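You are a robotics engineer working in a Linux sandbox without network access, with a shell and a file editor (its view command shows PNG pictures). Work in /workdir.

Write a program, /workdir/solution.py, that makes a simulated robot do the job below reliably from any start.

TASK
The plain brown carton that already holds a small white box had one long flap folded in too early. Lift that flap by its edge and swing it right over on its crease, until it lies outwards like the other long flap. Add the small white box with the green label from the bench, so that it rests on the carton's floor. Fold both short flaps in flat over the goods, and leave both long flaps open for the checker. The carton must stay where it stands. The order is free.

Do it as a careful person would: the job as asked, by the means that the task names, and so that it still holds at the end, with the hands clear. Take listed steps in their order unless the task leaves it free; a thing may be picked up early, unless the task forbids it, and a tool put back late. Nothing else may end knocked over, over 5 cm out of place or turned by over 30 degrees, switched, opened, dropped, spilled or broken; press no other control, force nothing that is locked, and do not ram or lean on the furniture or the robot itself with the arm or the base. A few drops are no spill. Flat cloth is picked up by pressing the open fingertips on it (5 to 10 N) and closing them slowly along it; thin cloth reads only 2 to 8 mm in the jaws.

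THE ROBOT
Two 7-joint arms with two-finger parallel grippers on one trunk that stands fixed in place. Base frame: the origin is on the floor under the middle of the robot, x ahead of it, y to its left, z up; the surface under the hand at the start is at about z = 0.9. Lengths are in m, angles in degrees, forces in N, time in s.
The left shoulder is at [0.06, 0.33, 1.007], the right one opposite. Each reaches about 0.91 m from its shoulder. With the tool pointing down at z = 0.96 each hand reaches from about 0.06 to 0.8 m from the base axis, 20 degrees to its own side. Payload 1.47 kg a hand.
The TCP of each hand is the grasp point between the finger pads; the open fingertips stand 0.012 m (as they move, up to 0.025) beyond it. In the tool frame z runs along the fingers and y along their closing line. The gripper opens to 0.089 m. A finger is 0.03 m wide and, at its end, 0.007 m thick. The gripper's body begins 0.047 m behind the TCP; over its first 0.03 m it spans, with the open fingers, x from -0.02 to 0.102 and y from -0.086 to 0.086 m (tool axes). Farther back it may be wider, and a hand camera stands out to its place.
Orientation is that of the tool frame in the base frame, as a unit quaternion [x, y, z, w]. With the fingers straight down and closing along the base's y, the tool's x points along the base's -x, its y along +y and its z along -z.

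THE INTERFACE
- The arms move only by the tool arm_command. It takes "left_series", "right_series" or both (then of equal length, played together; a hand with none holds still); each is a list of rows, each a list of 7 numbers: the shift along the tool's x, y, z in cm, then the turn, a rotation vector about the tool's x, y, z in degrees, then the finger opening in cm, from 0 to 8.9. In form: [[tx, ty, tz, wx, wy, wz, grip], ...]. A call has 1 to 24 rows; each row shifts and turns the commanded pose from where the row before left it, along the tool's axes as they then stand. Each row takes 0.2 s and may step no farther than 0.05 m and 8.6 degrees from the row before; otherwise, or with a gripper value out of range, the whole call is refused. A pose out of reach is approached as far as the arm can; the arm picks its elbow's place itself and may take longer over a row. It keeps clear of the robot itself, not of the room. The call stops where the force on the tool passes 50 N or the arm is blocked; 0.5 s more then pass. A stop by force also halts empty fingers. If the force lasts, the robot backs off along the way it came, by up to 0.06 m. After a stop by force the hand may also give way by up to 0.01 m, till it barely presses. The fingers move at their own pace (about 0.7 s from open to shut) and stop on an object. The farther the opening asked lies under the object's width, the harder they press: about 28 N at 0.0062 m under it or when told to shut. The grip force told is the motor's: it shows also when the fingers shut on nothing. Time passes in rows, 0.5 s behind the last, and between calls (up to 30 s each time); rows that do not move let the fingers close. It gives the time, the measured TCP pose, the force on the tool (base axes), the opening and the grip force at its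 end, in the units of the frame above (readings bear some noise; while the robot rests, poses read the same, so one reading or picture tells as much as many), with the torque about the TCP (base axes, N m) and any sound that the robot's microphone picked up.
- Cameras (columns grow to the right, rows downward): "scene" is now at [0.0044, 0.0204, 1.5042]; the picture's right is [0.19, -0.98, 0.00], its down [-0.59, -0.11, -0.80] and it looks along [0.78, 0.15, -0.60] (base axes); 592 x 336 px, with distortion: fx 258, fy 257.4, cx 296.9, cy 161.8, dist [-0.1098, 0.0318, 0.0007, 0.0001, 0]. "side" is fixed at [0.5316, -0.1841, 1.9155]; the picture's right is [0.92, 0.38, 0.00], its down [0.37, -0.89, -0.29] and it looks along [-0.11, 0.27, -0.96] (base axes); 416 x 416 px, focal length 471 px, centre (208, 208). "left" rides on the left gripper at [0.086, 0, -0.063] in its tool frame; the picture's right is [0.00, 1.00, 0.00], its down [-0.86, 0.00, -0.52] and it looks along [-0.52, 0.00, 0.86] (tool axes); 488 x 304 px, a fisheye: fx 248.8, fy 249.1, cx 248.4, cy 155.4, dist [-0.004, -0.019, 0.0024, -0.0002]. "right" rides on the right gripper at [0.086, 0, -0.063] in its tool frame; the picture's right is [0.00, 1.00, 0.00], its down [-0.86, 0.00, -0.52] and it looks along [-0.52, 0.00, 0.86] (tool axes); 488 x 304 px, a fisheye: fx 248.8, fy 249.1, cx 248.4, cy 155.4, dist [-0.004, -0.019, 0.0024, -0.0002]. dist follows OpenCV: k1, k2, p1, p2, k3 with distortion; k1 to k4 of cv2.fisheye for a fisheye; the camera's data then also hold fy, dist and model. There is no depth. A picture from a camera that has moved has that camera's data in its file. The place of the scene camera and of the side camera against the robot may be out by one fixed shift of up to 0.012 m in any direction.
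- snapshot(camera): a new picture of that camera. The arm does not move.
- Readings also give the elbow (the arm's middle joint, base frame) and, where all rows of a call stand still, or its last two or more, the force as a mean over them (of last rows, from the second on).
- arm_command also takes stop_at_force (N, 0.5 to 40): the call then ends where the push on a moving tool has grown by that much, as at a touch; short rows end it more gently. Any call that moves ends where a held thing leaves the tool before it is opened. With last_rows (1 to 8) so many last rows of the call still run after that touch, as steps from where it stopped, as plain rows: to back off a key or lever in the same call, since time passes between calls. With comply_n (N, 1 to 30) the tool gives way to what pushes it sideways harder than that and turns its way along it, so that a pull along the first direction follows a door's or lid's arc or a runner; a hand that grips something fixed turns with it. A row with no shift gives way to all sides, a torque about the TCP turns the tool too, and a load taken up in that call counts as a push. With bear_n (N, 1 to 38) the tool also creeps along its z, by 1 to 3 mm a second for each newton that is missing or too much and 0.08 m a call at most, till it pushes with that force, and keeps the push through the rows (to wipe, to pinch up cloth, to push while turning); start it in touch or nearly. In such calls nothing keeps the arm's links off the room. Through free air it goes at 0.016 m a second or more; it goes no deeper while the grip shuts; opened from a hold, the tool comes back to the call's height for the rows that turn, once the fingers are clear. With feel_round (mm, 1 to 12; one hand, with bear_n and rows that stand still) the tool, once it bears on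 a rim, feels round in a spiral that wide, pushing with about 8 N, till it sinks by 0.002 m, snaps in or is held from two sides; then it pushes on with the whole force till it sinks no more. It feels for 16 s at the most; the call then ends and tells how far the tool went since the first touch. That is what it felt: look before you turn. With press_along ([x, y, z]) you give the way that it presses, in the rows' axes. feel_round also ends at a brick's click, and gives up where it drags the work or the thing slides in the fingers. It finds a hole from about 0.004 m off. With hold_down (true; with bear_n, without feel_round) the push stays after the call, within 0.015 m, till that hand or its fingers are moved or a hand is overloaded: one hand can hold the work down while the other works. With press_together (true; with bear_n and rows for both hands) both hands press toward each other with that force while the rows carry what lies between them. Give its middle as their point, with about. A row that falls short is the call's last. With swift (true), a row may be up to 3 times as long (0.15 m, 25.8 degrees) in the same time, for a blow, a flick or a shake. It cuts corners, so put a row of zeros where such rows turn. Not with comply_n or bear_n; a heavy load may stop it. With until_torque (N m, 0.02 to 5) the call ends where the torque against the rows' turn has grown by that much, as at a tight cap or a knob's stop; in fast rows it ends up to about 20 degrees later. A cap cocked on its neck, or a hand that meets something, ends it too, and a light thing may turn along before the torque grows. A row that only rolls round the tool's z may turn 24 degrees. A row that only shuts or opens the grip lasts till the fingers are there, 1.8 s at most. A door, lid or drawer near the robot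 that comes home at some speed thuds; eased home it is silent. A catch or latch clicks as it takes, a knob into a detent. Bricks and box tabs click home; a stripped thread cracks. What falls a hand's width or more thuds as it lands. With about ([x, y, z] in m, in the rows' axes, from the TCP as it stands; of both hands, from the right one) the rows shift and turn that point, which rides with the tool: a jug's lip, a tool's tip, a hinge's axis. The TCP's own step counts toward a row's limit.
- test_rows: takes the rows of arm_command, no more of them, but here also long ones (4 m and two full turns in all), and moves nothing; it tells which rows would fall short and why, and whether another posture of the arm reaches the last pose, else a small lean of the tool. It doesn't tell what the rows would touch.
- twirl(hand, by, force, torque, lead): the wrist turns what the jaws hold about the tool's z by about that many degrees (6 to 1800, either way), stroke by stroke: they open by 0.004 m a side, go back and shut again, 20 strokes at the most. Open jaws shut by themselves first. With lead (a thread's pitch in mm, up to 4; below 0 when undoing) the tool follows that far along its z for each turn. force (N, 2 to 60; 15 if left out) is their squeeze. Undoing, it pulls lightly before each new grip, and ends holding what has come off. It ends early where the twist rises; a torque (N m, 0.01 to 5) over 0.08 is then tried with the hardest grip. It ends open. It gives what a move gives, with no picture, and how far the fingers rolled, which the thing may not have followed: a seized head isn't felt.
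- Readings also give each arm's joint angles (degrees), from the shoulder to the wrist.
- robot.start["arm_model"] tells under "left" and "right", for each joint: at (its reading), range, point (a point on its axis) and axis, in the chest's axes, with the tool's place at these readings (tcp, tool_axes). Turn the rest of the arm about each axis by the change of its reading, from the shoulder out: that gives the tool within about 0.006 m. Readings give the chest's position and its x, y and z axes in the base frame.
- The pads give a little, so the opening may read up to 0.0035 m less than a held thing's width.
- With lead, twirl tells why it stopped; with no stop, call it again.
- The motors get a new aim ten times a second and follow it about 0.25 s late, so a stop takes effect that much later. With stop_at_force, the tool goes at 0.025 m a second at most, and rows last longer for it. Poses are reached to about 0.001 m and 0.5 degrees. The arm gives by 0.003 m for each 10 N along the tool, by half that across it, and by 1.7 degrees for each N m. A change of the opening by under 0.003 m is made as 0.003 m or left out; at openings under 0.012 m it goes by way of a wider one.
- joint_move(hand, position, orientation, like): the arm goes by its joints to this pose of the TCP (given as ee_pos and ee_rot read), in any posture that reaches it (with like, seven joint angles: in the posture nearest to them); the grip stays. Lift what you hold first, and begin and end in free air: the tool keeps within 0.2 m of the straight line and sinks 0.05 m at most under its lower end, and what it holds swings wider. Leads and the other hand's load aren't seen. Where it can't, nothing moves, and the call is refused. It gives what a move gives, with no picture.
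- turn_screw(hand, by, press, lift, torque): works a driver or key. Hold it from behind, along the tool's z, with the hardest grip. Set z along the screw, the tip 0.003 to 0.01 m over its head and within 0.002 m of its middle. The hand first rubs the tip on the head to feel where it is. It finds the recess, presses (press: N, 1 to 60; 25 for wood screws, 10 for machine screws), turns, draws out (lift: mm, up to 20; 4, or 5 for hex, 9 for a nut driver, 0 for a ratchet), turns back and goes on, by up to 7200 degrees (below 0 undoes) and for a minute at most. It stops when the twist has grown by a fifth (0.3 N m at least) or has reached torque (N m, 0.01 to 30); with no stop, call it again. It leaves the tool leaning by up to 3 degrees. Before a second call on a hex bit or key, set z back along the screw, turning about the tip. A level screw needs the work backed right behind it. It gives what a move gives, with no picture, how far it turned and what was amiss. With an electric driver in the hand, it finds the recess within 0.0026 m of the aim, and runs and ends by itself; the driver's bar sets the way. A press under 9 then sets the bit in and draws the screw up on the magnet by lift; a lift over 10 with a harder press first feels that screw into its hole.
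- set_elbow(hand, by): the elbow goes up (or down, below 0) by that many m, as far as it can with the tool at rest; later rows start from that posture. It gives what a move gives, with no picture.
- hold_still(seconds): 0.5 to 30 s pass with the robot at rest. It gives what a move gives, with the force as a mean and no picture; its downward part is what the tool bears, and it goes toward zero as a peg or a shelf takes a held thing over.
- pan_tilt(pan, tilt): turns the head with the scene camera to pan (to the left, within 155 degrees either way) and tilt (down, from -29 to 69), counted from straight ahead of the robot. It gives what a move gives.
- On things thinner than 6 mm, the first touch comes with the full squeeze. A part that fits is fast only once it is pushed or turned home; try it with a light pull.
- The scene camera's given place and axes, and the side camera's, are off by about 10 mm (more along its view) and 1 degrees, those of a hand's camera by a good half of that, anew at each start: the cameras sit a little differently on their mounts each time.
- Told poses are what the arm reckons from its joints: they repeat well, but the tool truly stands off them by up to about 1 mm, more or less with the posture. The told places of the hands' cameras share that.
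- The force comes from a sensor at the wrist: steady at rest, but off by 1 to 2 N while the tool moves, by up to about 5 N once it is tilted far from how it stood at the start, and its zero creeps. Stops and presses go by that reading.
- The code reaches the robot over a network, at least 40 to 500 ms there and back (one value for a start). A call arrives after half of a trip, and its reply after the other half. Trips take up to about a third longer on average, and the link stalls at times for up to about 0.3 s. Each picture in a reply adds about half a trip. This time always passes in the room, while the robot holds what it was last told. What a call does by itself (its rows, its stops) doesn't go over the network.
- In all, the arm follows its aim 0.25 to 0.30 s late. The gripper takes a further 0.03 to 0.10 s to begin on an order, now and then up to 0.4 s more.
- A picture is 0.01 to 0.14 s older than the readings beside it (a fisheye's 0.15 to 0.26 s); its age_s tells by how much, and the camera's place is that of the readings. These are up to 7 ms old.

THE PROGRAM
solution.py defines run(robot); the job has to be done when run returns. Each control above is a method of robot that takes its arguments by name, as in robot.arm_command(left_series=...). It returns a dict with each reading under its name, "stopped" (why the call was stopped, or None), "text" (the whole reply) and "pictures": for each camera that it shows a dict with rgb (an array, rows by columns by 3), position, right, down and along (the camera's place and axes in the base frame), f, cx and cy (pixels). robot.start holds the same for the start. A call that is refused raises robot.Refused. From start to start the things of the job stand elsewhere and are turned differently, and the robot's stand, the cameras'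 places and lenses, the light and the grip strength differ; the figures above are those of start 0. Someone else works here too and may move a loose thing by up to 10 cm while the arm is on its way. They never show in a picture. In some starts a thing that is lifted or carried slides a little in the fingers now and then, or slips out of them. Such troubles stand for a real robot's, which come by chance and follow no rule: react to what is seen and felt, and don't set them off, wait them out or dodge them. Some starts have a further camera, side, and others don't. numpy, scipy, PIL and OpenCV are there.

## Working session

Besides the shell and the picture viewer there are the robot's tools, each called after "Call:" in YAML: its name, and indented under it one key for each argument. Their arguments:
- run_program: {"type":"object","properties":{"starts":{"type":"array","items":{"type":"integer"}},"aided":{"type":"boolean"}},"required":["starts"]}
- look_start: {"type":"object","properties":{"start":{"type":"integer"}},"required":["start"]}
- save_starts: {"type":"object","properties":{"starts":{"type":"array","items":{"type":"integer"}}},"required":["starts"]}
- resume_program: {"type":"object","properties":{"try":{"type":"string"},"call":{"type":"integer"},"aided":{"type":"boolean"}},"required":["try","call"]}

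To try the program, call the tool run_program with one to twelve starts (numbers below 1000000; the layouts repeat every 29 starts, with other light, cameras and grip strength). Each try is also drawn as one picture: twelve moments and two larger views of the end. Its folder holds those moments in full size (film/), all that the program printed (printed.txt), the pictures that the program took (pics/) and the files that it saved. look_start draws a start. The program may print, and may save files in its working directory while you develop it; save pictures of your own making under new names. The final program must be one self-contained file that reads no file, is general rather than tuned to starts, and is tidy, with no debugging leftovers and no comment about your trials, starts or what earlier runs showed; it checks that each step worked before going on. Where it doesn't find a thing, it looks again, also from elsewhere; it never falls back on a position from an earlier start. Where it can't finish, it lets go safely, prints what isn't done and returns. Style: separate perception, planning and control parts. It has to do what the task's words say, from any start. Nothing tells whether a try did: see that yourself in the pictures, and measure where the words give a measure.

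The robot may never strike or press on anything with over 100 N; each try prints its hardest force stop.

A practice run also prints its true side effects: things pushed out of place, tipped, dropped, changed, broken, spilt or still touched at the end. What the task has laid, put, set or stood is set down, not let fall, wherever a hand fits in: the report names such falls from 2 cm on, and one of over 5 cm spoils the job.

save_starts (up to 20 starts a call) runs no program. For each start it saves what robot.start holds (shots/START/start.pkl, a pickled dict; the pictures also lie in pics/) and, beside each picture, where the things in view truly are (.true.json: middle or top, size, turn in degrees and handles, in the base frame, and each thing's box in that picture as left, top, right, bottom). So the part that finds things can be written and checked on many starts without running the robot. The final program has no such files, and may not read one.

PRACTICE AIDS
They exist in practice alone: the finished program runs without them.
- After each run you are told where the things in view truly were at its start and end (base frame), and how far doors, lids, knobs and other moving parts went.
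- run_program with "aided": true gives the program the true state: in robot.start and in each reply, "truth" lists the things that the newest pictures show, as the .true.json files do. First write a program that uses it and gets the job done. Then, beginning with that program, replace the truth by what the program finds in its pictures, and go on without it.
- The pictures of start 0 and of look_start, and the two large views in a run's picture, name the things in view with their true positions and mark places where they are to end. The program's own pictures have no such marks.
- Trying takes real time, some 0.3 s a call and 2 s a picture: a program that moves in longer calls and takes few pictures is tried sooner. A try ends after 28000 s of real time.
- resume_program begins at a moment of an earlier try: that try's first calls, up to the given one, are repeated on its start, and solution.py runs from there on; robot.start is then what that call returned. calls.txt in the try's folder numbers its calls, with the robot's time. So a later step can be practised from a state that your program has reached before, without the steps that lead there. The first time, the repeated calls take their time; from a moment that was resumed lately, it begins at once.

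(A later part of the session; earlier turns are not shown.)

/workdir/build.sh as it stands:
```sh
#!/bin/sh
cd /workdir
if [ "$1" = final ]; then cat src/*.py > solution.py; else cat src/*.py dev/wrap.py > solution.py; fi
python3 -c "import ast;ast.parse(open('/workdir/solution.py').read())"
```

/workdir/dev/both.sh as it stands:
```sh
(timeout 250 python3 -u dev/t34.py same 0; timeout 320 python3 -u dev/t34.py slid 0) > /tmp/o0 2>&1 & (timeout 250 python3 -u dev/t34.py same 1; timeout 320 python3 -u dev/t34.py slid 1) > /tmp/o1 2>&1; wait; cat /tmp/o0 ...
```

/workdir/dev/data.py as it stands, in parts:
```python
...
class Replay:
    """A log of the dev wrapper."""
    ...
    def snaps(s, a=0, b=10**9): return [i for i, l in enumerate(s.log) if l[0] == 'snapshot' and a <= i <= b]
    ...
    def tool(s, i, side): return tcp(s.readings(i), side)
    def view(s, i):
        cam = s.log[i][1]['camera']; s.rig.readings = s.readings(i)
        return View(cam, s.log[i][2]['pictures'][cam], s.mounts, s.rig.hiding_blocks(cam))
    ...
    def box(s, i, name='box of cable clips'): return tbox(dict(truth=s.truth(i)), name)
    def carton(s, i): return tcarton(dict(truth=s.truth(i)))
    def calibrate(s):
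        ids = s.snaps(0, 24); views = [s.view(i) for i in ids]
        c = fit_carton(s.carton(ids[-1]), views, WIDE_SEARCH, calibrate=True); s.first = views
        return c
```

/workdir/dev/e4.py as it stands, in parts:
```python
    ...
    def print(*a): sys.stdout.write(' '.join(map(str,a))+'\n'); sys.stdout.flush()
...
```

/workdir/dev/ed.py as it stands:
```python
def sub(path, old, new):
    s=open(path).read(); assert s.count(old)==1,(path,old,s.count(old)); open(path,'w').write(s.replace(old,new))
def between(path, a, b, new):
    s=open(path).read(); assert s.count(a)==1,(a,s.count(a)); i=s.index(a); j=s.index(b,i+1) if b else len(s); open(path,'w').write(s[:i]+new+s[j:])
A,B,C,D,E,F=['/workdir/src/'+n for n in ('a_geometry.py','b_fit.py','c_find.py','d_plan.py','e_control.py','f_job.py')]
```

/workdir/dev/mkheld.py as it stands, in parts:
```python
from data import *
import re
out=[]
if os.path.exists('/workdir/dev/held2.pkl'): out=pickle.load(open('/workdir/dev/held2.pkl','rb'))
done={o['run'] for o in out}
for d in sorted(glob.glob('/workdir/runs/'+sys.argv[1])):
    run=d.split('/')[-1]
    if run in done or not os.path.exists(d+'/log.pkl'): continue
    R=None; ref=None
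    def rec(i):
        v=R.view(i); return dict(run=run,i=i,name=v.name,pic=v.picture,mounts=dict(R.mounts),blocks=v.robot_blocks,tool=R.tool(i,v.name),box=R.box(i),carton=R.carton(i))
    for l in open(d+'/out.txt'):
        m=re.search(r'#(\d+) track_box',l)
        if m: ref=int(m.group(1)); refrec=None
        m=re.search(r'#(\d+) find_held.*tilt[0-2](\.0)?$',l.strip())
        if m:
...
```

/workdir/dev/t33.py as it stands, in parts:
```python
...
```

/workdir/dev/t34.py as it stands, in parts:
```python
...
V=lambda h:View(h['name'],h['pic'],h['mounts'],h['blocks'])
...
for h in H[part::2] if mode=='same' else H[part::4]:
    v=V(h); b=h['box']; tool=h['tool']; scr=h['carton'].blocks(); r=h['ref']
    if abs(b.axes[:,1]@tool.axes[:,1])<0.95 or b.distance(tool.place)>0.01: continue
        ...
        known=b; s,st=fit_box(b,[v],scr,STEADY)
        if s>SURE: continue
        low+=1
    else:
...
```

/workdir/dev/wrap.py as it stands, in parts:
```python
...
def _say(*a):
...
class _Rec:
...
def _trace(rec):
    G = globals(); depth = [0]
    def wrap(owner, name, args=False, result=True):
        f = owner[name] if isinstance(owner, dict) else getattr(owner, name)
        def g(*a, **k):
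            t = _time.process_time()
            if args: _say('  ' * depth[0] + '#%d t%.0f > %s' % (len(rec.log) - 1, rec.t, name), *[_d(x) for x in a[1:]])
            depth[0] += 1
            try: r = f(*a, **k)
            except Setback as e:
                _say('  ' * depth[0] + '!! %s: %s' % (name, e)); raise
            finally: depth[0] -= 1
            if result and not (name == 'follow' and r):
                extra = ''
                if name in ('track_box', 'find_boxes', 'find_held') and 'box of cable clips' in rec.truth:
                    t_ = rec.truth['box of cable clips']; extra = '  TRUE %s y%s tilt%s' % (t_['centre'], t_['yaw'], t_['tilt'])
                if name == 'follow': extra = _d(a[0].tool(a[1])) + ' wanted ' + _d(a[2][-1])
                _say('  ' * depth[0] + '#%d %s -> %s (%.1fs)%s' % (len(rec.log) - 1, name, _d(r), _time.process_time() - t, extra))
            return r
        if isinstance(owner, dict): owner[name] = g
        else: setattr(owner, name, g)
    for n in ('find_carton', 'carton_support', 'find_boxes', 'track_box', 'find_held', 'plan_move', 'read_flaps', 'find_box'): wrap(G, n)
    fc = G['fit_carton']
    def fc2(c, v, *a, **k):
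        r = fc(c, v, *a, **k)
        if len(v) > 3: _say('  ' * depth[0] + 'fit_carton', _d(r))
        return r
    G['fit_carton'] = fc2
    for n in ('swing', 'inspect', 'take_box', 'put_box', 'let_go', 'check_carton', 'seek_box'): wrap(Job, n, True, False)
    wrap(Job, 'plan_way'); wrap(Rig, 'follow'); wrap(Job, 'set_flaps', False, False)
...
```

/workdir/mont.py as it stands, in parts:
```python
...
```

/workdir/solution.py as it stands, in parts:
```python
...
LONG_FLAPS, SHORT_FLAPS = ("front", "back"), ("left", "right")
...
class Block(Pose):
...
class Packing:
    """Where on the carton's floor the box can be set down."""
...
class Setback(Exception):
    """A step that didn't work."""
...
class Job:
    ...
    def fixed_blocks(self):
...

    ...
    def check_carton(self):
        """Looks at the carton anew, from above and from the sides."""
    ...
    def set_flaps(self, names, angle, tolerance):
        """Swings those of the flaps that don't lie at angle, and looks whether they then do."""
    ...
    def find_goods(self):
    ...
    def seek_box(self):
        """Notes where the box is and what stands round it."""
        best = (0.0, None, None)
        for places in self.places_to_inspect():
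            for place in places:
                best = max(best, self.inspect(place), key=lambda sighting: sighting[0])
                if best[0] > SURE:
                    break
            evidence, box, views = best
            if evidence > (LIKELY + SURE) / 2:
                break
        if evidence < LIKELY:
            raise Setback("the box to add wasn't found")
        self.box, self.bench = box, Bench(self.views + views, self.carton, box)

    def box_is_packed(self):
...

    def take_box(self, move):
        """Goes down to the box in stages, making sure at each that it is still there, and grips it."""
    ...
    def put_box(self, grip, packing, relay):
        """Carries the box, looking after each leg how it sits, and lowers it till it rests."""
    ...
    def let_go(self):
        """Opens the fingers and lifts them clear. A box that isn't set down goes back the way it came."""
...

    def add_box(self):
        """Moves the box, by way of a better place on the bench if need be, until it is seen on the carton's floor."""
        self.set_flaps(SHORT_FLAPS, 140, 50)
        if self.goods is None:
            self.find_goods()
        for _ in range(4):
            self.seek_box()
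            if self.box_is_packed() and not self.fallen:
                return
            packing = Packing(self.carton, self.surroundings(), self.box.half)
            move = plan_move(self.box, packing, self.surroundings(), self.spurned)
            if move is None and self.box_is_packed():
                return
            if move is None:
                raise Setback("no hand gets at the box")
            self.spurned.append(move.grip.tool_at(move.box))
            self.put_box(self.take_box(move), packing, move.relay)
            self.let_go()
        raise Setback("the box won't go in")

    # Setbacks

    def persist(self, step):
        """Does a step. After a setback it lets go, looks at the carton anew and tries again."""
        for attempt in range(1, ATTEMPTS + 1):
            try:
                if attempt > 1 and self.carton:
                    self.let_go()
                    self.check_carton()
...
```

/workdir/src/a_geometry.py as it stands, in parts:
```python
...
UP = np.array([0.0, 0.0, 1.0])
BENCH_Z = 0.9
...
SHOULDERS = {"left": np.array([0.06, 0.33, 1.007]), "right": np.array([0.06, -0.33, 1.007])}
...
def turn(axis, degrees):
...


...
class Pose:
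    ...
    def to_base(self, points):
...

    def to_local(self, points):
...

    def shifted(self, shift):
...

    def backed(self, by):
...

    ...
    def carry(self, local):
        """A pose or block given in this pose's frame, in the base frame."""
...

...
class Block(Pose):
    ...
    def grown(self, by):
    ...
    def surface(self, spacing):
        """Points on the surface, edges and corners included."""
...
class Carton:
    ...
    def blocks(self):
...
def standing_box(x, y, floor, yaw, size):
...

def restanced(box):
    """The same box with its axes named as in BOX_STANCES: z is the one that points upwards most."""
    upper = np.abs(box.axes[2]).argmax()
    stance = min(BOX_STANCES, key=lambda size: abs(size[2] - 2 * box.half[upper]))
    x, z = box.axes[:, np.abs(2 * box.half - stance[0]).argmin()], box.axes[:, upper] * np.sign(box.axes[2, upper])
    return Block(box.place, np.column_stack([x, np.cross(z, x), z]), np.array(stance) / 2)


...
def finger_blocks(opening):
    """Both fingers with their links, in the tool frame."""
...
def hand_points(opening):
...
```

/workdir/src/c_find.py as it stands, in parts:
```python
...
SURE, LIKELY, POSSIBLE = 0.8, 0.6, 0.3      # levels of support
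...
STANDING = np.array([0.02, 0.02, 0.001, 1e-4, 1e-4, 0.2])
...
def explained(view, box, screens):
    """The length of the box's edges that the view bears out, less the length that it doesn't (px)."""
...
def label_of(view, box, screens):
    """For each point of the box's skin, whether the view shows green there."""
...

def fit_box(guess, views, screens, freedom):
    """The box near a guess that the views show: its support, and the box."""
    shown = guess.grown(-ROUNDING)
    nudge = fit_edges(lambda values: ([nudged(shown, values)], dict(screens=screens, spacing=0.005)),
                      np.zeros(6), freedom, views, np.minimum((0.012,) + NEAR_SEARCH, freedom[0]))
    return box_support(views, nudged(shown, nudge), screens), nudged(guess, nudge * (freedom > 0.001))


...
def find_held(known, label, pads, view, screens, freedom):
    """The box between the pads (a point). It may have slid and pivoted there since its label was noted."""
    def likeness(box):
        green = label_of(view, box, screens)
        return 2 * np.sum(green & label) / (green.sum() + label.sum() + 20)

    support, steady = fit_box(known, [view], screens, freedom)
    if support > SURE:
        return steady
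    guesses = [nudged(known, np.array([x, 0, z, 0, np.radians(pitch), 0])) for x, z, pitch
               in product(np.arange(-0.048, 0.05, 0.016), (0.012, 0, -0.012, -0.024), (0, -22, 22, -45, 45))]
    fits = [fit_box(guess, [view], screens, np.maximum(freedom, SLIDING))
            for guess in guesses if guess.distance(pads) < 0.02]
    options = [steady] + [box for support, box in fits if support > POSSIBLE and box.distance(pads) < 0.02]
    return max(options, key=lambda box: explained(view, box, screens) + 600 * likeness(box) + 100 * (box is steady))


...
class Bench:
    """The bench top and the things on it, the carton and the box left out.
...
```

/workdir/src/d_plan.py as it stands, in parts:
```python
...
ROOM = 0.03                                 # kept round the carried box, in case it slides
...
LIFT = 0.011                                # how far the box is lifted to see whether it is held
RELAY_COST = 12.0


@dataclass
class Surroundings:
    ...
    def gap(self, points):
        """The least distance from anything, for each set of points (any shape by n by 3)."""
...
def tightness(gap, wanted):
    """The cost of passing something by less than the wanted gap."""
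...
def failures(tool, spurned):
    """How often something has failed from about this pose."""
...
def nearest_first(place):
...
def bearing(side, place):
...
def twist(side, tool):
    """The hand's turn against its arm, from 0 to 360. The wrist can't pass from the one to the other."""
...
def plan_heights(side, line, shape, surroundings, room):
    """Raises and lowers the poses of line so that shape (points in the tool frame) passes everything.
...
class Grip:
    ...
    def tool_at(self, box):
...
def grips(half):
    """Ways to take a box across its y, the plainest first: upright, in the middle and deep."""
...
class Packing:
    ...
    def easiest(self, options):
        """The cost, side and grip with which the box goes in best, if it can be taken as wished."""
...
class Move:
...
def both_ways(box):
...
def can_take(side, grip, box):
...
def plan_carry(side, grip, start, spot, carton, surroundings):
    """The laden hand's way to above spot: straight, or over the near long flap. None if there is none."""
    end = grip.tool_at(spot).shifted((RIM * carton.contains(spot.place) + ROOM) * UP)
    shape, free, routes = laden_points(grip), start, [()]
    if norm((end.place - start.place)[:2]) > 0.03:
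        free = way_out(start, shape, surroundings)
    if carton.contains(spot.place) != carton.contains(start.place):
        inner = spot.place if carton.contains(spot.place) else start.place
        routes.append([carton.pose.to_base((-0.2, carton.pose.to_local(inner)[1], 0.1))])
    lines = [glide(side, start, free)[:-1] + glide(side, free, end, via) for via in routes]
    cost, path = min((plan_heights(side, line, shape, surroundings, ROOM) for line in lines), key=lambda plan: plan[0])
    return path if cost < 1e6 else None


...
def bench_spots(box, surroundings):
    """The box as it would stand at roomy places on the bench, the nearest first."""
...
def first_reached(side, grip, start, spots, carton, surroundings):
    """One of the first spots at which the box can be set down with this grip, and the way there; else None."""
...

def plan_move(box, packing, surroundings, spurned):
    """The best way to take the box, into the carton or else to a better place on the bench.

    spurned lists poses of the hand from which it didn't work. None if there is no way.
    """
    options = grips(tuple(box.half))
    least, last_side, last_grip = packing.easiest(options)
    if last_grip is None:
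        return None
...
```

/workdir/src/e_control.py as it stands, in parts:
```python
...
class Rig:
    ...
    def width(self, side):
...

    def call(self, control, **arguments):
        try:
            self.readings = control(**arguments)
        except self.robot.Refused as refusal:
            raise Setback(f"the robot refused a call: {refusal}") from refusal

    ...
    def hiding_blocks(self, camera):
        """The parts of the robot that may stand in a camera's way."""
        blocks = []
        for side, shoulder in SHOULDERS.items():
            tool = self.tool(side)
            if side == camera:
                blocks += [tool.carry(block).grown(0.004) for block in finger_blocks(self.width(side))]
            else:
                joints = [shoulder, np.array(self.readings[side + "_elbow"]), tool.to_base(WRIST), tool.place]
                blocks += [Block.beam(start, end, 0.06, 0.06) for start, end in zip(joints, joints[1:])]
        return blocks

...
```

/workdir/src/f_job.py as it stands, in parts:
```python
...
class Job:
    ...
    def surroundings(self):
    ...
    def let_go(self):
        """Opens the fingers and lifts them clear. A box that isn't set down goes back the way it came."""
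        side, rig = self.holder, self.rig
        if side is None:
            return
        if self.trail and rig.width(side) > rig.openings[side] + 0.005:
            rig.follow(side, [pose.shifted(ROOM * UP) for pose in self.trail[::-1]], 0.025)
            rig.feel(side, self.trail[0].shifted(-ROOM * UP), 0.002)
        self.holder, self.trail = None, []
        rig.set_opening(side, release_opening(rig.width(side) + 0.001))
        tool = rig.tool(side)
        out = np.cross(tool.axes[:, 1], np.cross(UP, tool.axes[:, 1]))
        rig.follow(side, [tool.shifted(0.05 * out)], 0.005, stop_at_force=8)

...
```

```bash
cd /workdir; cat > dev/brief.sh <<'E'
#!/bin/sh
# brief.sh run: moves, holds and setbacks
grep "plan_move\|find_held\|STOP\|!! [pctf]\|find_box ->\|plan_way\|follow ->" /workdir/runs/$1/out.txt | sed -e 's/ tilt0//g; s/ h50//g; s/([0-9.]*s)//; s/stopped in row/row/; s/the force on the tool changed by as mu[c]*/force/; s/  */ /g; s/Box(//g; s/find_held ->/H/; s/, \[P(.*//; s/ -> / /' | cut -c1-${W:-170}
E
chmod +x dev/brief.sh; dev/brief.sh 014_start47 | head -32; echo; dev/brief.sh 014_start55 | head -36;  echo; dev/brief.sh 014_start57 | head -24
```

```text
 #57 find_box [0.874, [0.406, 0.0369, 0.925] y4)] 
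#57 plan_move Move(right Grip([0.0052, 0.0, 0.0182] z[0.21, 0.0, -0.98] o0.089 c1.0) P([0.407, 0.037, 0.944] y4 z[0.21, 0.01, -0.98]) relay=None) 
 #75 H [0.4085, 0.038, 0.9356] y3 tilt1) TRUE [0.408, 0.038, 0.936] y3.0
 #75 plan_way [[0.5228, -0.1273, 0.929] y120)
 #78 H [0.4082, 0.0383, 1.0189] y3 tilt1) TRUE [0.407, 0.038, 1.019] y3.0
 #81 H [0.4084, 0.0383, 1.1264] y3 tilt1) TRUE [0.407, 0.038, 1.127] y3.0
 #82 STOP right row 4 (right hand): the held thing left the tool; the comma [0.3899, -0.0025, 1.1467] [0.6, -0.3, 0.2] 0.0526 ['heard: thud']
 #82 follow False P([0.39, -0.002, 1.147] y-24 z[0.2, -0.09, -0.98]) wanted P([0.389, -0.002, 1.146] y-25 z[0.19, -0.08, -0.98])
 !! put_box: the box slipped out of the fingers
 #109 find_box [0.870, [0.3858, -0.0055, 0.925] y153)] 
#109 plan_move Move(right Grip([0.0052, 0.0, 0.0182] z[0.21, 0.0, -0.98] o0.078 c2.4) P([0.387, -0.006, 0.944] y-27 z[0.19, -0.09, -0.98]) relay=None) 
 #124 H [0.3883, -0.0057, 0.9355] y-27 tilt1) TRUE [0.387, -0.005, 0.936] y-27.0 tilt1
 #124 plan_way [[0.5228, -0.1274, 0.929] y120)
 #127 H [0.3882, 0.0086, 0.9357] y-27 tilt1) TRUE [0.387, 0.01, 0.936] y-27.0 tilt1
 #128 STOP right row 6 (right hand): the held thing left the tool; the comma [0.3889, 0.0093, 1.0739] [0.5, -0.5, -0.5] 0.0526 []
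 #128 follow False P([0.389, 0.009, 1.074] y-27 z[0.18, -0.1, -0.98]) wanted P([0.38, -0.012, 1.084] y-41 z[0.16, -0.14, -0.98])
 !! put_box: the box slipped out of the fingers
 #155 find_box [0.773, [0.3864, 0.0086, 0.925] y153)] 
#155 plan_move Move(right Grip([-0.012, 0.0, 0.0187] z[0.0, 0.0, -1.0] o0.089 c1.5) P([0.376, 0.014, 0.944] y-27 z[0.0, 0.0, -1.0]) relay=None) 
 !! take_box: the box was moved
 #190 find_box [0.894, [0.3404, -0.0145, 0.925] y153)] 
#190 plan_move Move(right Grip([0.0, 0.0, 0.0187] z[0.0, 0.0, -1.0] o0.089 c0.0) P([0.34, -0.015, 0.944] y-27 z[0.0, 0.0, -1.0]) relay=None) 
 #206 H [0.3414, -0.0149, 0.9296] y-27 tilt1) TRUE [0.341, -0.014, 0.93] y-27.0 tilt1
 #206 plan_way [[0.5288, -0.1272, 0.929] y120)
 #209 H [0.3417, -0.0001, 0.9534] y-28 tilt1) TRUE [0.341, 0.001, 0.954] y-27.0 tilt1
 #212 H [0.3398, -0.0216, 1.0653] y-41 tilt1) TRUE [0.339, -0.021, 1.066] y-41.0 tilt1
 #215 H [0.3351, -0.0642, 1.0654] y-68 tilt1) TRUE [0.335, -0.063, 1.066] y-68.0 tilt1
 #218 H [0.3301, -0.1081, 1.0646] y-96 tilt1) TRUE [0.33, -0.106, 1.065] y-96.0
 #221 H [0.3513, -0.1288, 1.0607] y-123 tilt1) TRUE [0.352, -0.127, 1.061] y-123.0
 #221 plan_way [[0.5258, -0.1272, 0.929] y60)
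 #224 H [0.336, -0.1297, 1.0643] y-157) TRUE [0.338, -0.127, 1.065] y-157.0
 #227 H [0.3534, -0.1287, 1.0651] y169) TRUE [0.355, -0.127, 1.065] y169.0

 #58 find_box [0.830, [0.3785, 0.4341, 0.925] y53)] 
#58 plan_move Move(left Grip([0.0, 0.0, 0.0187] z[0.0, 0.0, -1.0] o0.089 c0.0) P([0.379, 0.434, 0.944] y-127 z[0.0, 0.0, -1.0]) relay=None) 
 #71 H [0.3797, 0.4319, 0.9349] y-128 tilt1) TRUE [0.379, 0.433, 0.936] y-128.0
 #71 plan_way [[0.5293, -0.0757, 0.929] y60)
 !! put_box: the box slipped out of the fingers
 #102 find_box [0.861, [0.3731, 0.3838, 0.925] y41)] 
#102 plan_move Move(left Grip([0.0, 0.0, 0.0187] z[0.0, 0.0, -1.0] o0.089 c0.0) P([0.373, 0.384, 0.944] y-139 z[0.0, 0.0, -1.0]) relay=None) 
 !! take_box: the box was moved
 #136 find_box [0.930, [0.414, 0.4371, 0.925] y41)] 
#136 plan_move Move(left Grip([0.0, 0.0, 0.0187] z[0.0, 0.0, -1.0] o0.089 c0.0) P([0.414, 0.437, 0.944] y-139 z[0.0, 0.0, -1.0]) relay=None) 
 #149 H [0.416, 0.4363, 0.9342] y-140) TRUE [0.415, 0.437, 0.935] y-139.0
 #149 plan_way [[0.529, -0.0758, 0.929] y60)
 #152 H [0.4067, 0.3878, 0.9571] y-151 tilt1) TRUE [0.407, 0.389, 0.958] y-150.0 tilt1
 #155 H [0.3933, 0.315, 0.9576] y-166) TRUE [0.394, 0.316, 0.959] y-166.0
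 #158 H [0.3814, 0.2426, 0.9567] y178 tilt1) TRUE [0.382, 0.243, 0.958] y178.0
 #159 STOP left row 3 (left hand): the held thing left the tool; the comman [0.3705, 0.1704, 0.9773] [0.1, 0.0, 0.0] 0.0528 []
 #159 follow False P([0.37, 0.17, 0.977] y162 z[-0.0, 0.01, -1.0]) wanted P([0.37, 0.171, 0.978] y162 z[0.0, 0.0, -1.0])
 !! put_box: the box slipped out of the fingers
 #190 find_box [0.939, [0.3773, 0.213, 0.925] y171)] 
#190 plan_move Move(left Grip([0.0, 0.0, 0.0187] z[0.0, 0.0, -1.0] o0.089 c0.0) P([0.377, 0.213, 0.944] y171 z[0.0, 0.0, -1.0]) relay=None) 
 #204 H [0.3757, 0.2123, 0.9339] y171) TRUE [0.377, 0.213, 0.935] y171.0
 #204 plan_way [[0.5292, -0.0758, 0.929] y60)
 #207 H [0.3671, 0.1651, 0.9572] y160 tilt1) TRUE [0.368, 0.165, 0.958] y161.0
 #208 STOP left row 4 (left hand): the held thing left the tool; the comman [0.3649, 0.142, 1.0506] [0.3, -0.2, 0.1] 0.0528 []
 #208 follow False P([0.365, 0.142, 1.051] y156 z[0.0, -0.01, -1.0]) wanted P([0.365, 0.141, 1.05] y155 z[0.0, -0.0, -1.0])
 !! put_box: the box slipped out of the fingers
 #237 find_box [0.885, [0.3635, 0.1414, 0.925] y155)] 
#237 plan_move Move(left Grip([0.0, 0.0, 0.0187] z[0.0, 0.0, -1.0] o0.089 c0.0) P([0.364, 0.141, 0.944] y155 z[0.0, 0.0, -1.0]) relay=None) 
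 #251 H [0.3624, 0.1404, 0.933] y155 tilt1) TRUE [0.364, 0.14, 0.934] y155.0 tilt1
 #251 plan_way [[0.5291, -0.0757, 0.929] y60)
 #254 H [0.3628, 0.1408, 1.0304] y155 tilt1) TRUE [0.364, 0.141, 1.031] y155.0 tilt1
 #257 H [0.3549, 0.0934, 1.0534] y145 tilt1) TRUE [0.357, 0.093, 1.055] y145.0 tilt1
 #260 H [0.3426, 0.0221, 1.0653] y129 tilt1) TRUE [0.345, 0.021, 1.067] y129.0
 #263 H [0.3323, -0.048, 1.0652] y112) TRUE [0.334, -0.049, 1.066] y113.0
 #266 H [0.3701, -0.0742, 1.066] y97 tilt1) TRUE [0.372, -0.076, 1.067] y97.0 tilt1
 #269 H [0.4385, -0.075, 1.0654] y81 tilt1) TRUE [0.44, -0.077, 1.067] y81.0 tilt1

 #57 find_box [0.856, [0.4765, 0.2967, 0.925] y6)] 
#57 plan_move Move(right Grip([-0.0244, 0.0, 0.0069] z[-0.59, 0.0, -0.81] o0.089 c4.5) P([0.492, 0.298, 0.945] y-174 z[0.58, 0.06, -0.81]) relay=None) 
 #75 H [0.4773, 0.2965, 0.9356] y-174) TRUE [0.477, 0.297, 0.936] y-174.0 tilt1
 #75 plan_way [[0.5726, -0.1268, 0.929] y-60)
 #78 H [0.4647, 0.2467, 0.9696] y-166) TRUE [0.465, 0.247, 0.971] y-166.0 tilt1
 #81 H [0.4465, 0.1706, 0.9688] y-152) TRUE [0.447, 0.171, 0.97] y-152.0 tilt1
 #84 H [0.4299, 0.0962, 0.9699] y-139) TRUE [0.43, 0.097, 0.971] y-139.0
 #87 H [0.4135, 0.0232, 0.9822] y-125 tilt1) TRUE [0.413, 0.022, 0.983] y-126.0 tilt1
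 #91 H [0.4082, -0.0018, 1.0661] y-121) TRUE [0.408, -0.002, 1.066] y-121.0
 #94 H [0.3904, -0.0806, 1.0832] y-108 tilt27) TRUE [0.392, -0.075, 1.066] y-108.0 tilt1
 !! plan_way: there is no way for the box as it is held
 !! put_box: there is no way for the box as it is held
 #98 STOP right row 24 (right hand): force [0.4921, 0.2997, 0.9447] [0.0, 0.2, 0.3] 0.0641 []
 #98 follow False P([0.492, 0.3, 0.945] y-174 z[0.59, 0.07, -0.81]) wanted P([0.492, 0.299, 0.926] y-174 z[0.58, 0.06, -0.81])
 #124 find_box [0.341, [0.2785, -0.117, 0.9521] y89 tilt12 h65)] 
 #134 find_box [0.856, [0.4766, 0.297, 0.925] y6)] 
#134 plan_move Move(left Grip([-0.0102, -0.0, 0.0166] z[-0.41, 0.0, -0.91] o0.089 c2.0) P([0.479, 0.297, 0.944] y-174 z[0.4, 0.04, -0.91]) relay=[0.388, 0.212, 0.925] y-1
 #147 H [0.4767, 0.2954, 0.9343] y-174) TRUE [0.476, 0.297, 0.936] y-174.0
 #147 plan_way [[0.388, 0.212, 0.925] y-174)
 #150 H [0.4408, 0.2622, 0.955] y-174) TRUE [0.441, 0.264, 0.956] y-174.0
 #153 H [0.3874, 0.2115, 0.9563] y-174 tilt1) TRUE [0.387, 0.213, 0.957] y-174.0
 #155 STOP left row 11 (left hand): force [0.3917, 0.2139, 0.9445] [-0.3, 0.5, 0.3] 0.0641 []
 #155 follow False P([0.392, 0.214, 0.944] y-174 z[0.42, 0.04, -0.91]) wanted P([0.391, 0.214, 0.937] y-174 z[0.42, 0.04, -0.91])
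 #157 H [0.3896, 0.2121, 0.9241] y-174 tilt1) TRUE [0.389, 0.214, 0.926] y-174.0 tilt1
```

```bash
cd /workdir; timeout 500 python3 -u dev/mkheld.py '014_*'; timeout 100 python3 -u dev/t33.py 014_start57:91 014_start57:94; cat > dev/t36.py <<'E'
from data import *
for run in ['014_start47','014_start55','014_start57','014_start54']:
    R=Replay(run); c=R.calibrate(); b=Bench(R.first,c)
    print(run,c.place,[(round(float(b.floor[0,j,1]),2),round(float(b.floor[np.argmax(b.inland[:,j]>0),j,0]),3)) for j in range(50,220,28)])
E
timeout 200 python3 -u dev/t36.py
```

```text
285
014_start57:91 steady 0.921 [ 0.  0. -0.] [ 0.  0. -0.] 0.21775783916848526
014_start57:94 steady 0.927 [-0.001  0.    -0.001] [-0.001  0.    -0.001] 0.0949203353359383
014_start47 [ 0.529 -0.181  0.9  ] [(-0.4, 0.25), (-0.23, 0.244), (-0.06, 0.244), (0.1, 0.244), (0.27, 0.244), (0.44, 0.244), (0.61, 0.358)]
014_start55 [ 0.529 -0.13   0.9  ] [(-0.4, 0.268), (-0.23, 0.256), (-0.06, 0.25), (0.1, 0.25), (0.27, 0.25), (0.44, 0.25), (0.61, 0.37)]
014_start57 [ 0.579 -0.181  0.9  ] [(-0.4, 0.298), (-0.23, 0.298), (-0.06, 0.292), (0.1, 0.292), (0.27, 0.292), (0.44, 0.292), (0.61, 0.352)]
014_start54 [ 0.579 -0.081  0.9  ] [(-0.4, 0.298), (-0.23, 0.298), (-0.06, 0.298), (0.1, 0.292), (0.27, 0.292), (0.44, 0.292), (0.61, 0.304)]
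```

View /workdir/v/a.png

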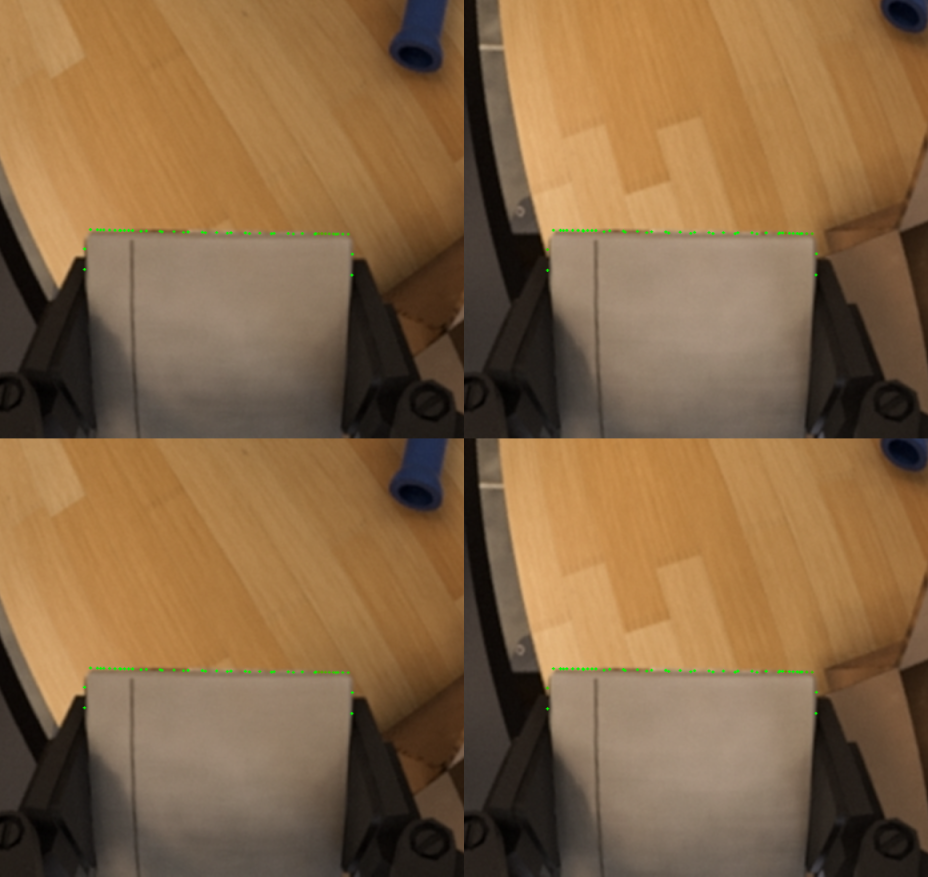

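```bash
cd /workdir; python3 - <<'E'
exec(open('/workdir/dev/ed.py').read())
sub(E,'''                blocks += [tool.carry(block).grown(0.004) for block in finger_blocks(self.width(side))]
''','''                gap = self.width(side) + 0.013 * self.grips(side)       # a held thing shows right up to the pads
                blocks += [tool.carry(block).grown(0.004) for block in finger_blocks(gap)]
''')
sub(E,'''    def call(self''','''    def grips(self, side):
        return self.width(side) > self.openings[side] + 0.005

    def call(self''')
sub(F,'''rig.width(side) > rig.openings[side] + 0.005:''','''rig.grips(side):''')
sub(C,'''    return max(options, key=lambda box: explained(view, box, screens) + 600 * likeness(box) + 100 * (box is steady))
''','''    lead = max(50, 1000 * (support - 0.5))
    return max(options, key=lambda box: explained(view, box, screens) + 600 * likeness(box) + lead * (box is steady))
''')
sub(C,'''[box for support, box in fits if support > POSSIBLE and''','''[box for its_support, box in fits if its_support > POSSIBLE and''')
s=open('/workdir/dev/t34.py').read()
s=s.replace("    v=V(h); b=h['box']","    h['blocks']=[h['tool'].carry(k).grown(0.004) for k in finger_blocks(0.064+0.013)]+h['blocks'][10:]\n    v=V(h); b=h['box']")
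s=s.replace("        if s>SURE: continue\n","        if s>0.86: continue\n        globals()['SURE']=0.86\n")
open('/workdir/dev/t34.py','w').write(s)
E
python3 - <<'E'
import sys; sys.path.insert(0,'/workdir/dev')
from data import *
H=pickle.load(open('/workdir/dev/held2.pkl','rb')); print(len(H[0]['blocks']), H[0]['name'], [b.half[0].round(3) for b in H[0]['blocks']]); h=[h for h in H if h['name']=='right'][0]; print([b.half[0].round(3) for b in h['blocks']])
E
```

```text
13 left [np.float64(0.019), np.float64(0.019), np.float64(0.016), np.float64(0.011), np.float64(0.011), np.float64(0.019), np.float64(0.019), np.float64(0.016), np.float64(0.011), np.float64(0.011), np.float64(0.06), np.float64(0.06), np.float64(0.06)]
[np.float64(0.06), np.float64(0.06), np.float64(0.06), np.float64(0.019), np.float64(0.019), np.float64(0.016), np.float64(0.011), np.float64(0.011), np.float64(0.019), np.float64(0.019), np.float64(0.016), np.float64(0.011), np.float64(0.011)]
```

```bash
cd /workdir; sed -i "s/+h\['blocks'\]\[10:\]/+[k for k in h['blocks'] if k.half[0]>0.05]/" dev/t34.py; sh dev/both.sh
```

```text
same 50 of 142 [[0.0022, 0.3409], [0.0032, 0.602], [0.0045, 1.0618]]
010_start10 99 err 0.0037 4.5 prior 0.0127 5.5 expl 672 490 like 0.50 0.19 sup 0.86
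014_start54 74 err 0.0028 5.3 prior 0.0107 1.0 expl 631 415 like 0.25 0.03 sup 0.79
same 48 of 142 [[0.0022, 0.3234], [0.0032, 0.7126], [0.0043, 1.5312]]
013_start49 70 err 0.0029 4.9 prior 0.0081 38.1 expl 635 408 like 0.18 0.05 sup 0.79
```

```bash
cd /workdir; cat > dev/t37.py <<'E'
from data import *
import re
for d in sorted(glob.glob('/workdir/runs/01[0234]_*')):
    run=d.split('/')[-1]; R=Replay(run); R.calibrate()
    l=[l for l in open(d+'/out.txt') if '> inspect' in l][0]; i0=int(l.split('#')[1].split()[0]); ids=R.snaps(i0-13,i0+9)
    b=R.box(i0); scr=R.carton(i0).blocks(); views=[R.view(i) for i in ids]
    b=fit_box(b,views[-2:],scr,STANDING)[1]; skin=b.surface(0.002); out=[]; allz=[]
    for v in views:
        z=skin[label_of(v,b,scr),2]-b.place[2]; allz+=list(z)
        if len(z): out.append('%s %d %.0f'%(v.name[0],len(z),1000*z.mean()))
    print(run[4:],len(allz),'%.1f'%(1000*np.mean(allz) if allz else 0),'|',', '.join(out))
E
timeout 550 python3 -u dev/t37.py
```

```text
start10 490 7.8 | r 168 7, r 159 7, s 130 10, l 33 6
start11 1247 14.9 | r 293 18, r 361 17, s 320 9, r 273 17
start12 318 7.9 | r 144 8, r 160 8, s 14 6
start6 149 8.3 | r 30 7, s 119 9
start7 341 4.9 | s 199 5, l 19 6, r 123 4
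start8 183 8.0 | r 166 9, r 17 2
start13 562 15.3 | r 11 9, r 13 10, s 267 17, l 29 4, r 242 16
start14 794 4.3 | r 298 12, r 320 10, s 176 -19
start15 547 8.6 | r 149 8, r 192 8, s 206 9
start16 1049 12.8 | r 113 13, r 196 16, s 438 10, l 5 5, r 290 15, l 7 15
start17 150 1.6 | s 150 2
start7 352 4.4 | s 194 5, l 41 7, r 117 3
start47 745 13.2 | r 109 17, r 166 17, s 203 5, r 267 15
start48 123 10.1 | s 123 10
start49 993 8.0 | r 267 10, r 246 9, s 277 4, l 203 10
start50 186 6.7 | s 186 7
start52 602 11.9 | r 125 16, r 77 16, s 169 8, r 231 11
start47 746 12.4 | r 116 15, r 155 16, s 197 5, r 278 14
start53 944 5.9 | r 341 6, r 322 5, r 281 7
start54 1166 5.8 | r 236 5, r 246 5, s 445 7, l 28 5, r 211 6
start55 1226 8.2 | r 274 7, r 113 3, s 483 8, l 356 11
start56 1227 15.0 | r 215 17, r 282 16, s 411 13, l 60 7, r 259 17
start57 245 -1.3 | s 157 -2, l 88 -0
```

```bash
cd /workdir; python3 - <<'E'
exec(open('/workdir/dev/ed.py').read())
sub(C,'''def fit_box(''','''def lid_forward(views, box, screens):
    """A box on its end, turned so that its x points to its lid: the green band lies nearer to that."""
    skin = box.surface(0.002)
    ahead = sum(box.to_local(skin[label_of(view, box, screens)])[:, 0].sum() for view in views)
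    return box if ahead >= 0 else box.turned(turn("z", 180))


def fit_box(''')
sub(A,'''def restanced''','''def lies_flat(box):
    return box.half.argmin() == 2


def restanced''')
sub(D,'''    cost, path = min((plan_heights(side, line, shape, surroundings, ROOM) for line in lines), key=lambda plan: plan[0])
    return path if cost < 1e6 else None
''','''    plans = [plan_heights(side, line, shape, surroundings, ROOM) for line in lines]
    cost, path = min(plans, key=lambda plan: plan[0] + DETOUR_COST * (plan is not plans[0]))
    return path if cost < 1e6 else None
''')
sub(D,'RELAY_COST = 12.0\n','RELAY_COST = 12.0\nDETOUR_COST = 20.0\n')
between(D,'def plan_move',None,'''def taking_cost(move, surroundings, spurned):
    """spurned lists poses of the hand from which it didn't work."""
    side, grip, tool = move.side, move.grip, move.grip.tool_at(move.box)
    if not can_take(side, grip, move.box):
        return np.inf
    hand = np.array([tool.backed(by).to_base(hand_points(grip.opening)) for by in (0, 0.02, 0.04, 0.07, 0.11)])
    return (grip.cost + tightness(surroundings.gap(hand).min(), 0.015) + abs(twist(side, tool) - 180) / 180
            + 8 * failures(tool, spurned))


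def relayed(move, spots, carton, surroundings):
    """The move with one of the first spots as its goal; None if it reaches none of them."""
    lifted = move.grip.tool_at(move.box).shifted(LIFT * UP)
    way = first_reached(move.side, move.grip, lifted, spots, carton, surroundings)
    return way and replace(move, relay=way[0])


def plan_move(box, packing, surroundings, spurned):
    """The best way to take the box, into the carton or else to a better place on the bench. None if there is none."""
    options = grips(tuple(box.half))
    least, last_side, last_grip = packing.easiest(options)
    if last_grip is None:
        return None
    best, best_cost, spots = None, 1e3, None
    for grip, (turned, way), side in product(options, enumerate(both_ways(box)), nearest_first(box.place)):
        if grip.cost >= best_cost:
            break
        move = Move(side, grip, way)
        cost = taking_cost(move, surroundings, spurned)
        if cost >= best_cost:
            continue
        if (cost + packing.cost(side, grip) < min(best_cost, cost + least + RELAY_COST)
                and relayed(move, [packing.best(side, grip)[1]], packing.carton, surroundings)):
            best, best_cost = move, cost + packing.cost(side, grip)
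        elif cost + least + RELAY_COST < best_cost:
            spots = spots or [spot for spot in bench_spots(box, surroundings)
                              if any(can_take(last_side, last_grip, way) for way in both_ways(spot))]
            move = relayed(move, (both_ways(spot)[turned] for spot in spots), packing.carton, surroundings)
            if move:
                best, best_cost = move, cost + least + RELAY_COST
    return best


def plan_righting(box, carton, surroundings, spurned):
    """A move that tips a toppled box from its side onto its end, or from there onto its bottom.

    Where no hand can do that, one that stands it in the open and turns it. None if there is none.
    """
    moves = [Move(*parts) for parts in product(SHOULDERS, grips(tuple(box.half)), both_ways(box))]
    costs = np.array([taking_cost(move, surroundings, spurned) for move in moves])
    moves = [moves[k] for k in np.argsort(costs) if costs[k] < 1e3]
    spots = bench_spots(box, surroundings)

    def tips(move):
        """The hand leans so far that it still points down after the quarter turn, and comes from the lid."""
        from_lid = box.half.argmin() != 0 or move.box is box
        return move.grip.square and move.grip.held.axes[2, 0] < -0.55 and from_lid

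    def tipped(move, spot):
        level = BENCH_Z + box.half[0] - box.half[2]
        return standing_box(*spot.place[:2], level, bearing(move.side, spot.place), 2 * box.half).turned(turn("y", -90))

    def turned(move, spot):
        return replace(spot, axes=turn("z", bearing(move.side, spot.place) + 90 * np.sign(spot.place[1])))

    for candidates, goal in ((filter(tips, moves), tipped), (moves, turned)):
        for move in islice(candidates, 6):
            move = relayed(move, (goal(move, spot) for spot in spots), carton, surroundings)
            if move:
                return move
    return None
''')
E
python3 - <<'E'
import sys; sys.path.insert(0,'/workdir/dev')
from data import *
for g in grips((0.025,0.0325,0.045)):
    if g.square and abs(g.held.axes[2,0])>0.55 and g.cost<3.1: print(g.held.axes[2], g.tool_at(standing_box(0,0,0,0,(0.05,0.065,0.09))).to_base((0.1,0,-0.06)))
E
```

```text
[ 0.588  0.    -0.809] [-0.112 -0.     0.075]
[-0.588  0.    -0.809] [-0.049 -0.     0.192]
```

```bash
cd /workdir; python3 - <<'E'
exec(open('/workdir/dev/ed.py').read())
between(C,'def lid_forward','def fit_box(','''def lid_behind(views, box, screens):
    """A box on its end, with its x pointing from its lid to its bottom: the green band lies nearer to the lid."""
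    skin = box.surface(0.002)
    ahead = sum(box.to_local(skin[label_of(view, box, screens)])[:, 0].sum() for view in views)
    return box.turned(turn("z", 180)) if ahead > 0 else box


''')
between(D,'    def tips(move)','    for candidates, goal','''    def tips(move):
        """The hand comes from the lid, leaning so far that it still points down after the quarter turn."""
        from_lid = move.box is box or box.half.argmin() != 0
        return from_lid and move.grip.square and move.grip.held.axes[2, 0] > 0.55

    def tipped(move, spot):
        level, yaw = BENCH_Z + box.half[0] - box.half[2], bearing(move.side, spot.place) + 180
        return standing_box(*spot.place[:2], level, yaw, 2 * box.half).turned(turn("y", 90))

    def turned(move, spot):
        return replace(spot, axes=turn("z", bearing(move.side, spot.place) + 90))

''')
sub(F,'''        self.box, self.bench = box, Bench(self.views + views, self.carton, box)
''','''        self.box = lid_behind(views, box, self.fixed_blocks()) if box.half.argmin() == 0 else box
        self.bench = Bench(self.views + views, self.carton, box)
''')
between(F,'    def add_box','    # Setbacks','''    def next_move(self, packing):
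        """What to do with the box next; None once it is where it belongs."""
        packed, move = self.box_is_packed(), None
        if not lies_flat(self.box):
            move = plan_righting(self.box, self.carton, self.surroundings(), self.spurned)
        if move is None and (self.fallen or not packed):
            move = plan_move(self.box, packing, self.surroundings(), self.spurned)
        if move is None and not packed:
            raise Setback("no hand gets at the box")
        return move

    def add_box(self):
        """Moves the box, by way of a better place on the bench if need be, until it is seen on the carton's floor."""
        self.set_flaps(SHORT_FLAPS, 140, 50)
        if self.goods is None:
            self.find_goods()
        for _ in range(6):
            self.seek_box()
            packing = Packing(self.carton, self.surroundings(), self.box.half)
            move = self.next_move(packing)
            if move is None:
                return
            self.spurned.append(move.grip.tool_at(move.box))
            self.put_box(self.take_box(move), packing, move.relay)
            self.let_go()
        raise Setback("the box won't go in")

''')
sub('/workdir/dev/wrap.py',"'plan_move', ","'plan_move', 'plan_righting', ")
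E
cat > dev/topple.py <<'E'

# ===== dev: topple the box first
_add = Job.add_box
def _topple(self):
    if not getattr(self, 'toppled', False):
        self.toppled = True
        self.find_goods()
        n = TOPPLES
        while n:
            self.seek_box()
            box = self.box
            if box.half.argmin() == 0:
                box = Block(box.place, box.axes @ turn('z', 90), box.half[[1, 0, 2]])
            move = plan_righting(box, self.carton, self.surroundings(), [])
            self.put_box(self.take_box(move), None, move.relay); self.let_go()
            n -= abs(move.relay.axes[2, 2]) < 0.5
        self.check_carton()
        _say('==== toppled')
    _add(self)
Job.add_box = _topple
E
./build.sh; cat dev/topple.py >> solution.py; echo "TOPPLES = 2" >> solution.py
```

```text
(no output)
```

Call:
run_program:
  starts: [0,11]
  aided: true

```text
start 0: the program ran to its end; ended at 431 s after 284 calls; force stops 0; side effects: none; picture: runs/015_start0/film.png
truly, at the start (base frame, m): order box long back flap middle [0.576, -0.08, 1.023], turned to 21.6 degrees (shut 0.0, open 190.0); box of cable clips middle [0.317, 0.426, 0.925], turned 129.0 degrees; order box inside top [0.53, -0.08, 0.904], turned -90.0 degrees; order box short left flap middle [0.53, 0.061, 1.036], turned to 125.0 degrees (shut 0.0, open 190.0); order box short right flap middle [0.53, -0.221, 1.036], turned to 125.0 degrees (shut 0.0, open 190.0); order box long front flap middle [0.407, -0.08, 1.007], turned to 180.5 degrees (shut 0.0, open 190.0); box of wood screws middle [0.53, -0.14, 0.934], turned -90.0 degrees; order box middle [0.53, -0.08, 0.953], turned -90.0 degrees; tape gun middle [0.638, -0.386, 0.933], turned -112.0 degrees
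truly, at the end (base frame, m): order box long back flap middle [0.653, -0.08, 1.007], turned to 180.7 degrees (shut 0.0, open 190.0); box of cable clips middle [0.529, -0.027, 0.929], turned 60.0 degrees; order box inside top [0.53, -0.08, 0.904], turned -90.0 degrees; order box short left flap middle [0.53, -0.002, 1.005], turned to 2.5 degrees (shut 0.0, open 190.0); order box short right flap middle [0.53, -0.158, 1.005], turned to 2.4 degrees (shut 0.0, open 190.0); order box long front flap middle [0.407, -0.08, 1.007], turned to 181.0 degrees (shut 0.0, open 190.0); staple gun lever middle [0.548, 0.456, 1.032], turned to -0.0 degrees (shut 0.0, open 22.0); staple gun magazine slider middle [0.529, 0.334, 0.916], slid to 0.0 (shut 0.0, open 0.09); box of wood screws middle [0.53, -0.14, 0.934], turned -90.0 degrees; staple gun middle [0.545, 0.436, 0.961], turned -99.0 degrees; order box middle [0.53, -0.08, 0.953], turned -90.0 degrees; stretch film dispenser middle [0.669, 0.263, 0.936], turned -52.0 degrees; tape gun middle [0.638, -0.386, 0.933], turned -112.0 degrees
truly, parts that move: order box long back flap turns from 0 (shut) to 190 (open) degrees: 21.6 at the start, 21.6 to 180.7 on the way, 180.7 at the end; order box short left flap turns from 0 (shut) to 190 (open) degrees: 125 at the start, 2.5 to 125.1 on the way, 2.5 at the end; order box short right flap turns from 0 (shut) to 190 (open) degrees: 125 at the start, 2.4 to 125.1 on the way, 2.4 at the end; order box long front flap turns from 0 (shut) to 190 (open) degrees: 180.5 at the start, 180.5 to 181 on the way, 181 at the end; staple gun lever turns from 0 (shut) to 22 (open) degrees: -0 at the start, -0 to -0 on the way, -0 at the end; staple gun magazine slider slides from 0 (shut)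 to 90 (open) mm: 0 at the start, 0 to 0 on the way, 0 at the end; tape gun tape roll turns from 0 (shut) to 360 (open) degrees: 0.1 at the start, 0.1 to 0.1 on the way, 0.1 at the end; tape gun pressure roller turns from 0 (shut) to 360 (open) degrees: -0 at the start, -0 to -0 on the way, -0 at the end
Trying again: the box can't be set down.
Done.

start 11: the program ran to its end; ended at 475 s after 284 calls; force stops 0; side effects: none; picture: runs/015_start11/film.png
truly, at the start (base frame, m): order box long back flap middle [0.576, -0.08, 1.023], turned to 21.6 degrees (shut 0.0, open 190.0); box of cable clips middle [0.312, 0.27, 0.925], turned -5.0 degrees; order box inside top [0.53, -0.08, 0.904], turned -90.0 degrees; order box short left flap middle [0.53, 0.061, 1.036], turned to 125.0 degrees (shut 0.0, open 190.0); order box short right flap middle [0.53, -0.221, 1.036], turned to 125.0 degrees (shut 0.0, open 190.0); order box long front flap middle [0.407, -0.08, 1.007], turned to 180.5 degrees (shut 0.0, open 190.0); tape gun middle [0.638, -0.386, 0.933], turned -112.0 degrees; box of wood screws middle [0.53, -0.14, 0.934], turned -90.0 degrees; tape gun tape roll middle [0.498, -0.538, 0.928], turned to 0.1 degrees (shut 0.0, open 360.0); tape gun pressure roller middle [0.653, -0.454, 0.936], turned to -0.0 degrees (shut 0.0, open 360.0); order box middle [0.53, -0.08, 0.953], turned -90.0 degrees; tape gun middle [0.426, -0.599, 0.933], turned -86.0 degrees; staple gun magazine slider middle [0.529, 0.334, 0.916], slid to 0.0 (shut 0.0, open 0.09); staple gun lever middle [0.548, 0.456, 1.032], turned to -0.0 degrees (shut 0.0, open 22.0); tape gun tape roll middle [0.729, -0.363, 0.928], turned to 0.1 degrees (shut 0.0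, open 360.0); stretch film dispenser middle [0.669, 0.263, 0.936], turned -52.0 degrees
truly, at the end (base frame, m): order box long back flap middle [0.653, -0.08, 1.008], turned to 179.2 degrees (shut 0.0, open 190.0); box of cable clips middle [0.53, -0.026, 0.929], turned -120.0 degrees; order box inside top [0.53, -0.08, 0.904], turned -90.0 degrees; order box short left flap middle [0.53, -0.002, 1.004], turned to 2.1 degrees (shut 0.0, open 190.0); order box short right flap middle [0.53, -0.158, 1.005], turned to 2.5 degrees (shut 0.0, open 190.0); order box long front flap middle [0.407, -0.08, 1.007], turned to 181.0 degrees (shut 0.0, open 190.0); staple gun lever middle [0.548, 0.456, 1.032], turned to -0.0 degrees (shut 0.0, open 22.0); staple gun magazine slider middle [0.529, 0.334, 0.916], slid to 0.0 (shut 0.0, open 0.09); box of wood screws middle [0.53, -0.14, 0.934], turned -90.0 degrees; staple gun middle [0.545, 0.436, 0.961], turned -99.0 degrees; order box middle [0.53, -0.08, 0.953], turned -90.0 degrees; stretch film dispenser middle [0.669, 0.263, 0.936], turned -52.0 degrees; tape gun middle [0.638, -0.386, 0.933], turned -112.0 degrees
truly, parts that move: order box long back flap turns from 0 (shut) to 190 (open) degrees: 21.6 at the start, 21.6 to 179.2 on the way, 179.2 at the end; order box short left flap turns from 0 (shut) to 190 (open) degrees: 125 at the start, 2.1 to 125.1 on the way, 2.1 at the end; order box short right flap turns from 0 (shut) to 190 (open) degrees: 125 at the start, 2.5 to 125.1 on the way, 2.5 at the end; order box long front flap turns from 0 (shut) to 190 (open) degrees: 180.5 at the start, 180.5 to 181 on the way, 181 at the end; tape gun tape roll turns from 0 (shut) to 360 (open) degrees: 0.1 at the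 start, 0.1 to 0.1 on the way, 0.1 at the end; tape gun pressure roller turns from 0 (shut) to 360 (open) degrees: -0 at the start, -0 to -0 on the way, -0 at the end; staple gun magazine slider slides from 0 (shut) to 90 (open) mm: 0 at the start, 0 to 0 on the way, 0 at the end; staple gun lever turns from 0 (shut) to 22 (open) degrees: -0 at the start, -0 to -0 on the way, -0 at the end
Trying again: the box can't be set down.
Done.
```

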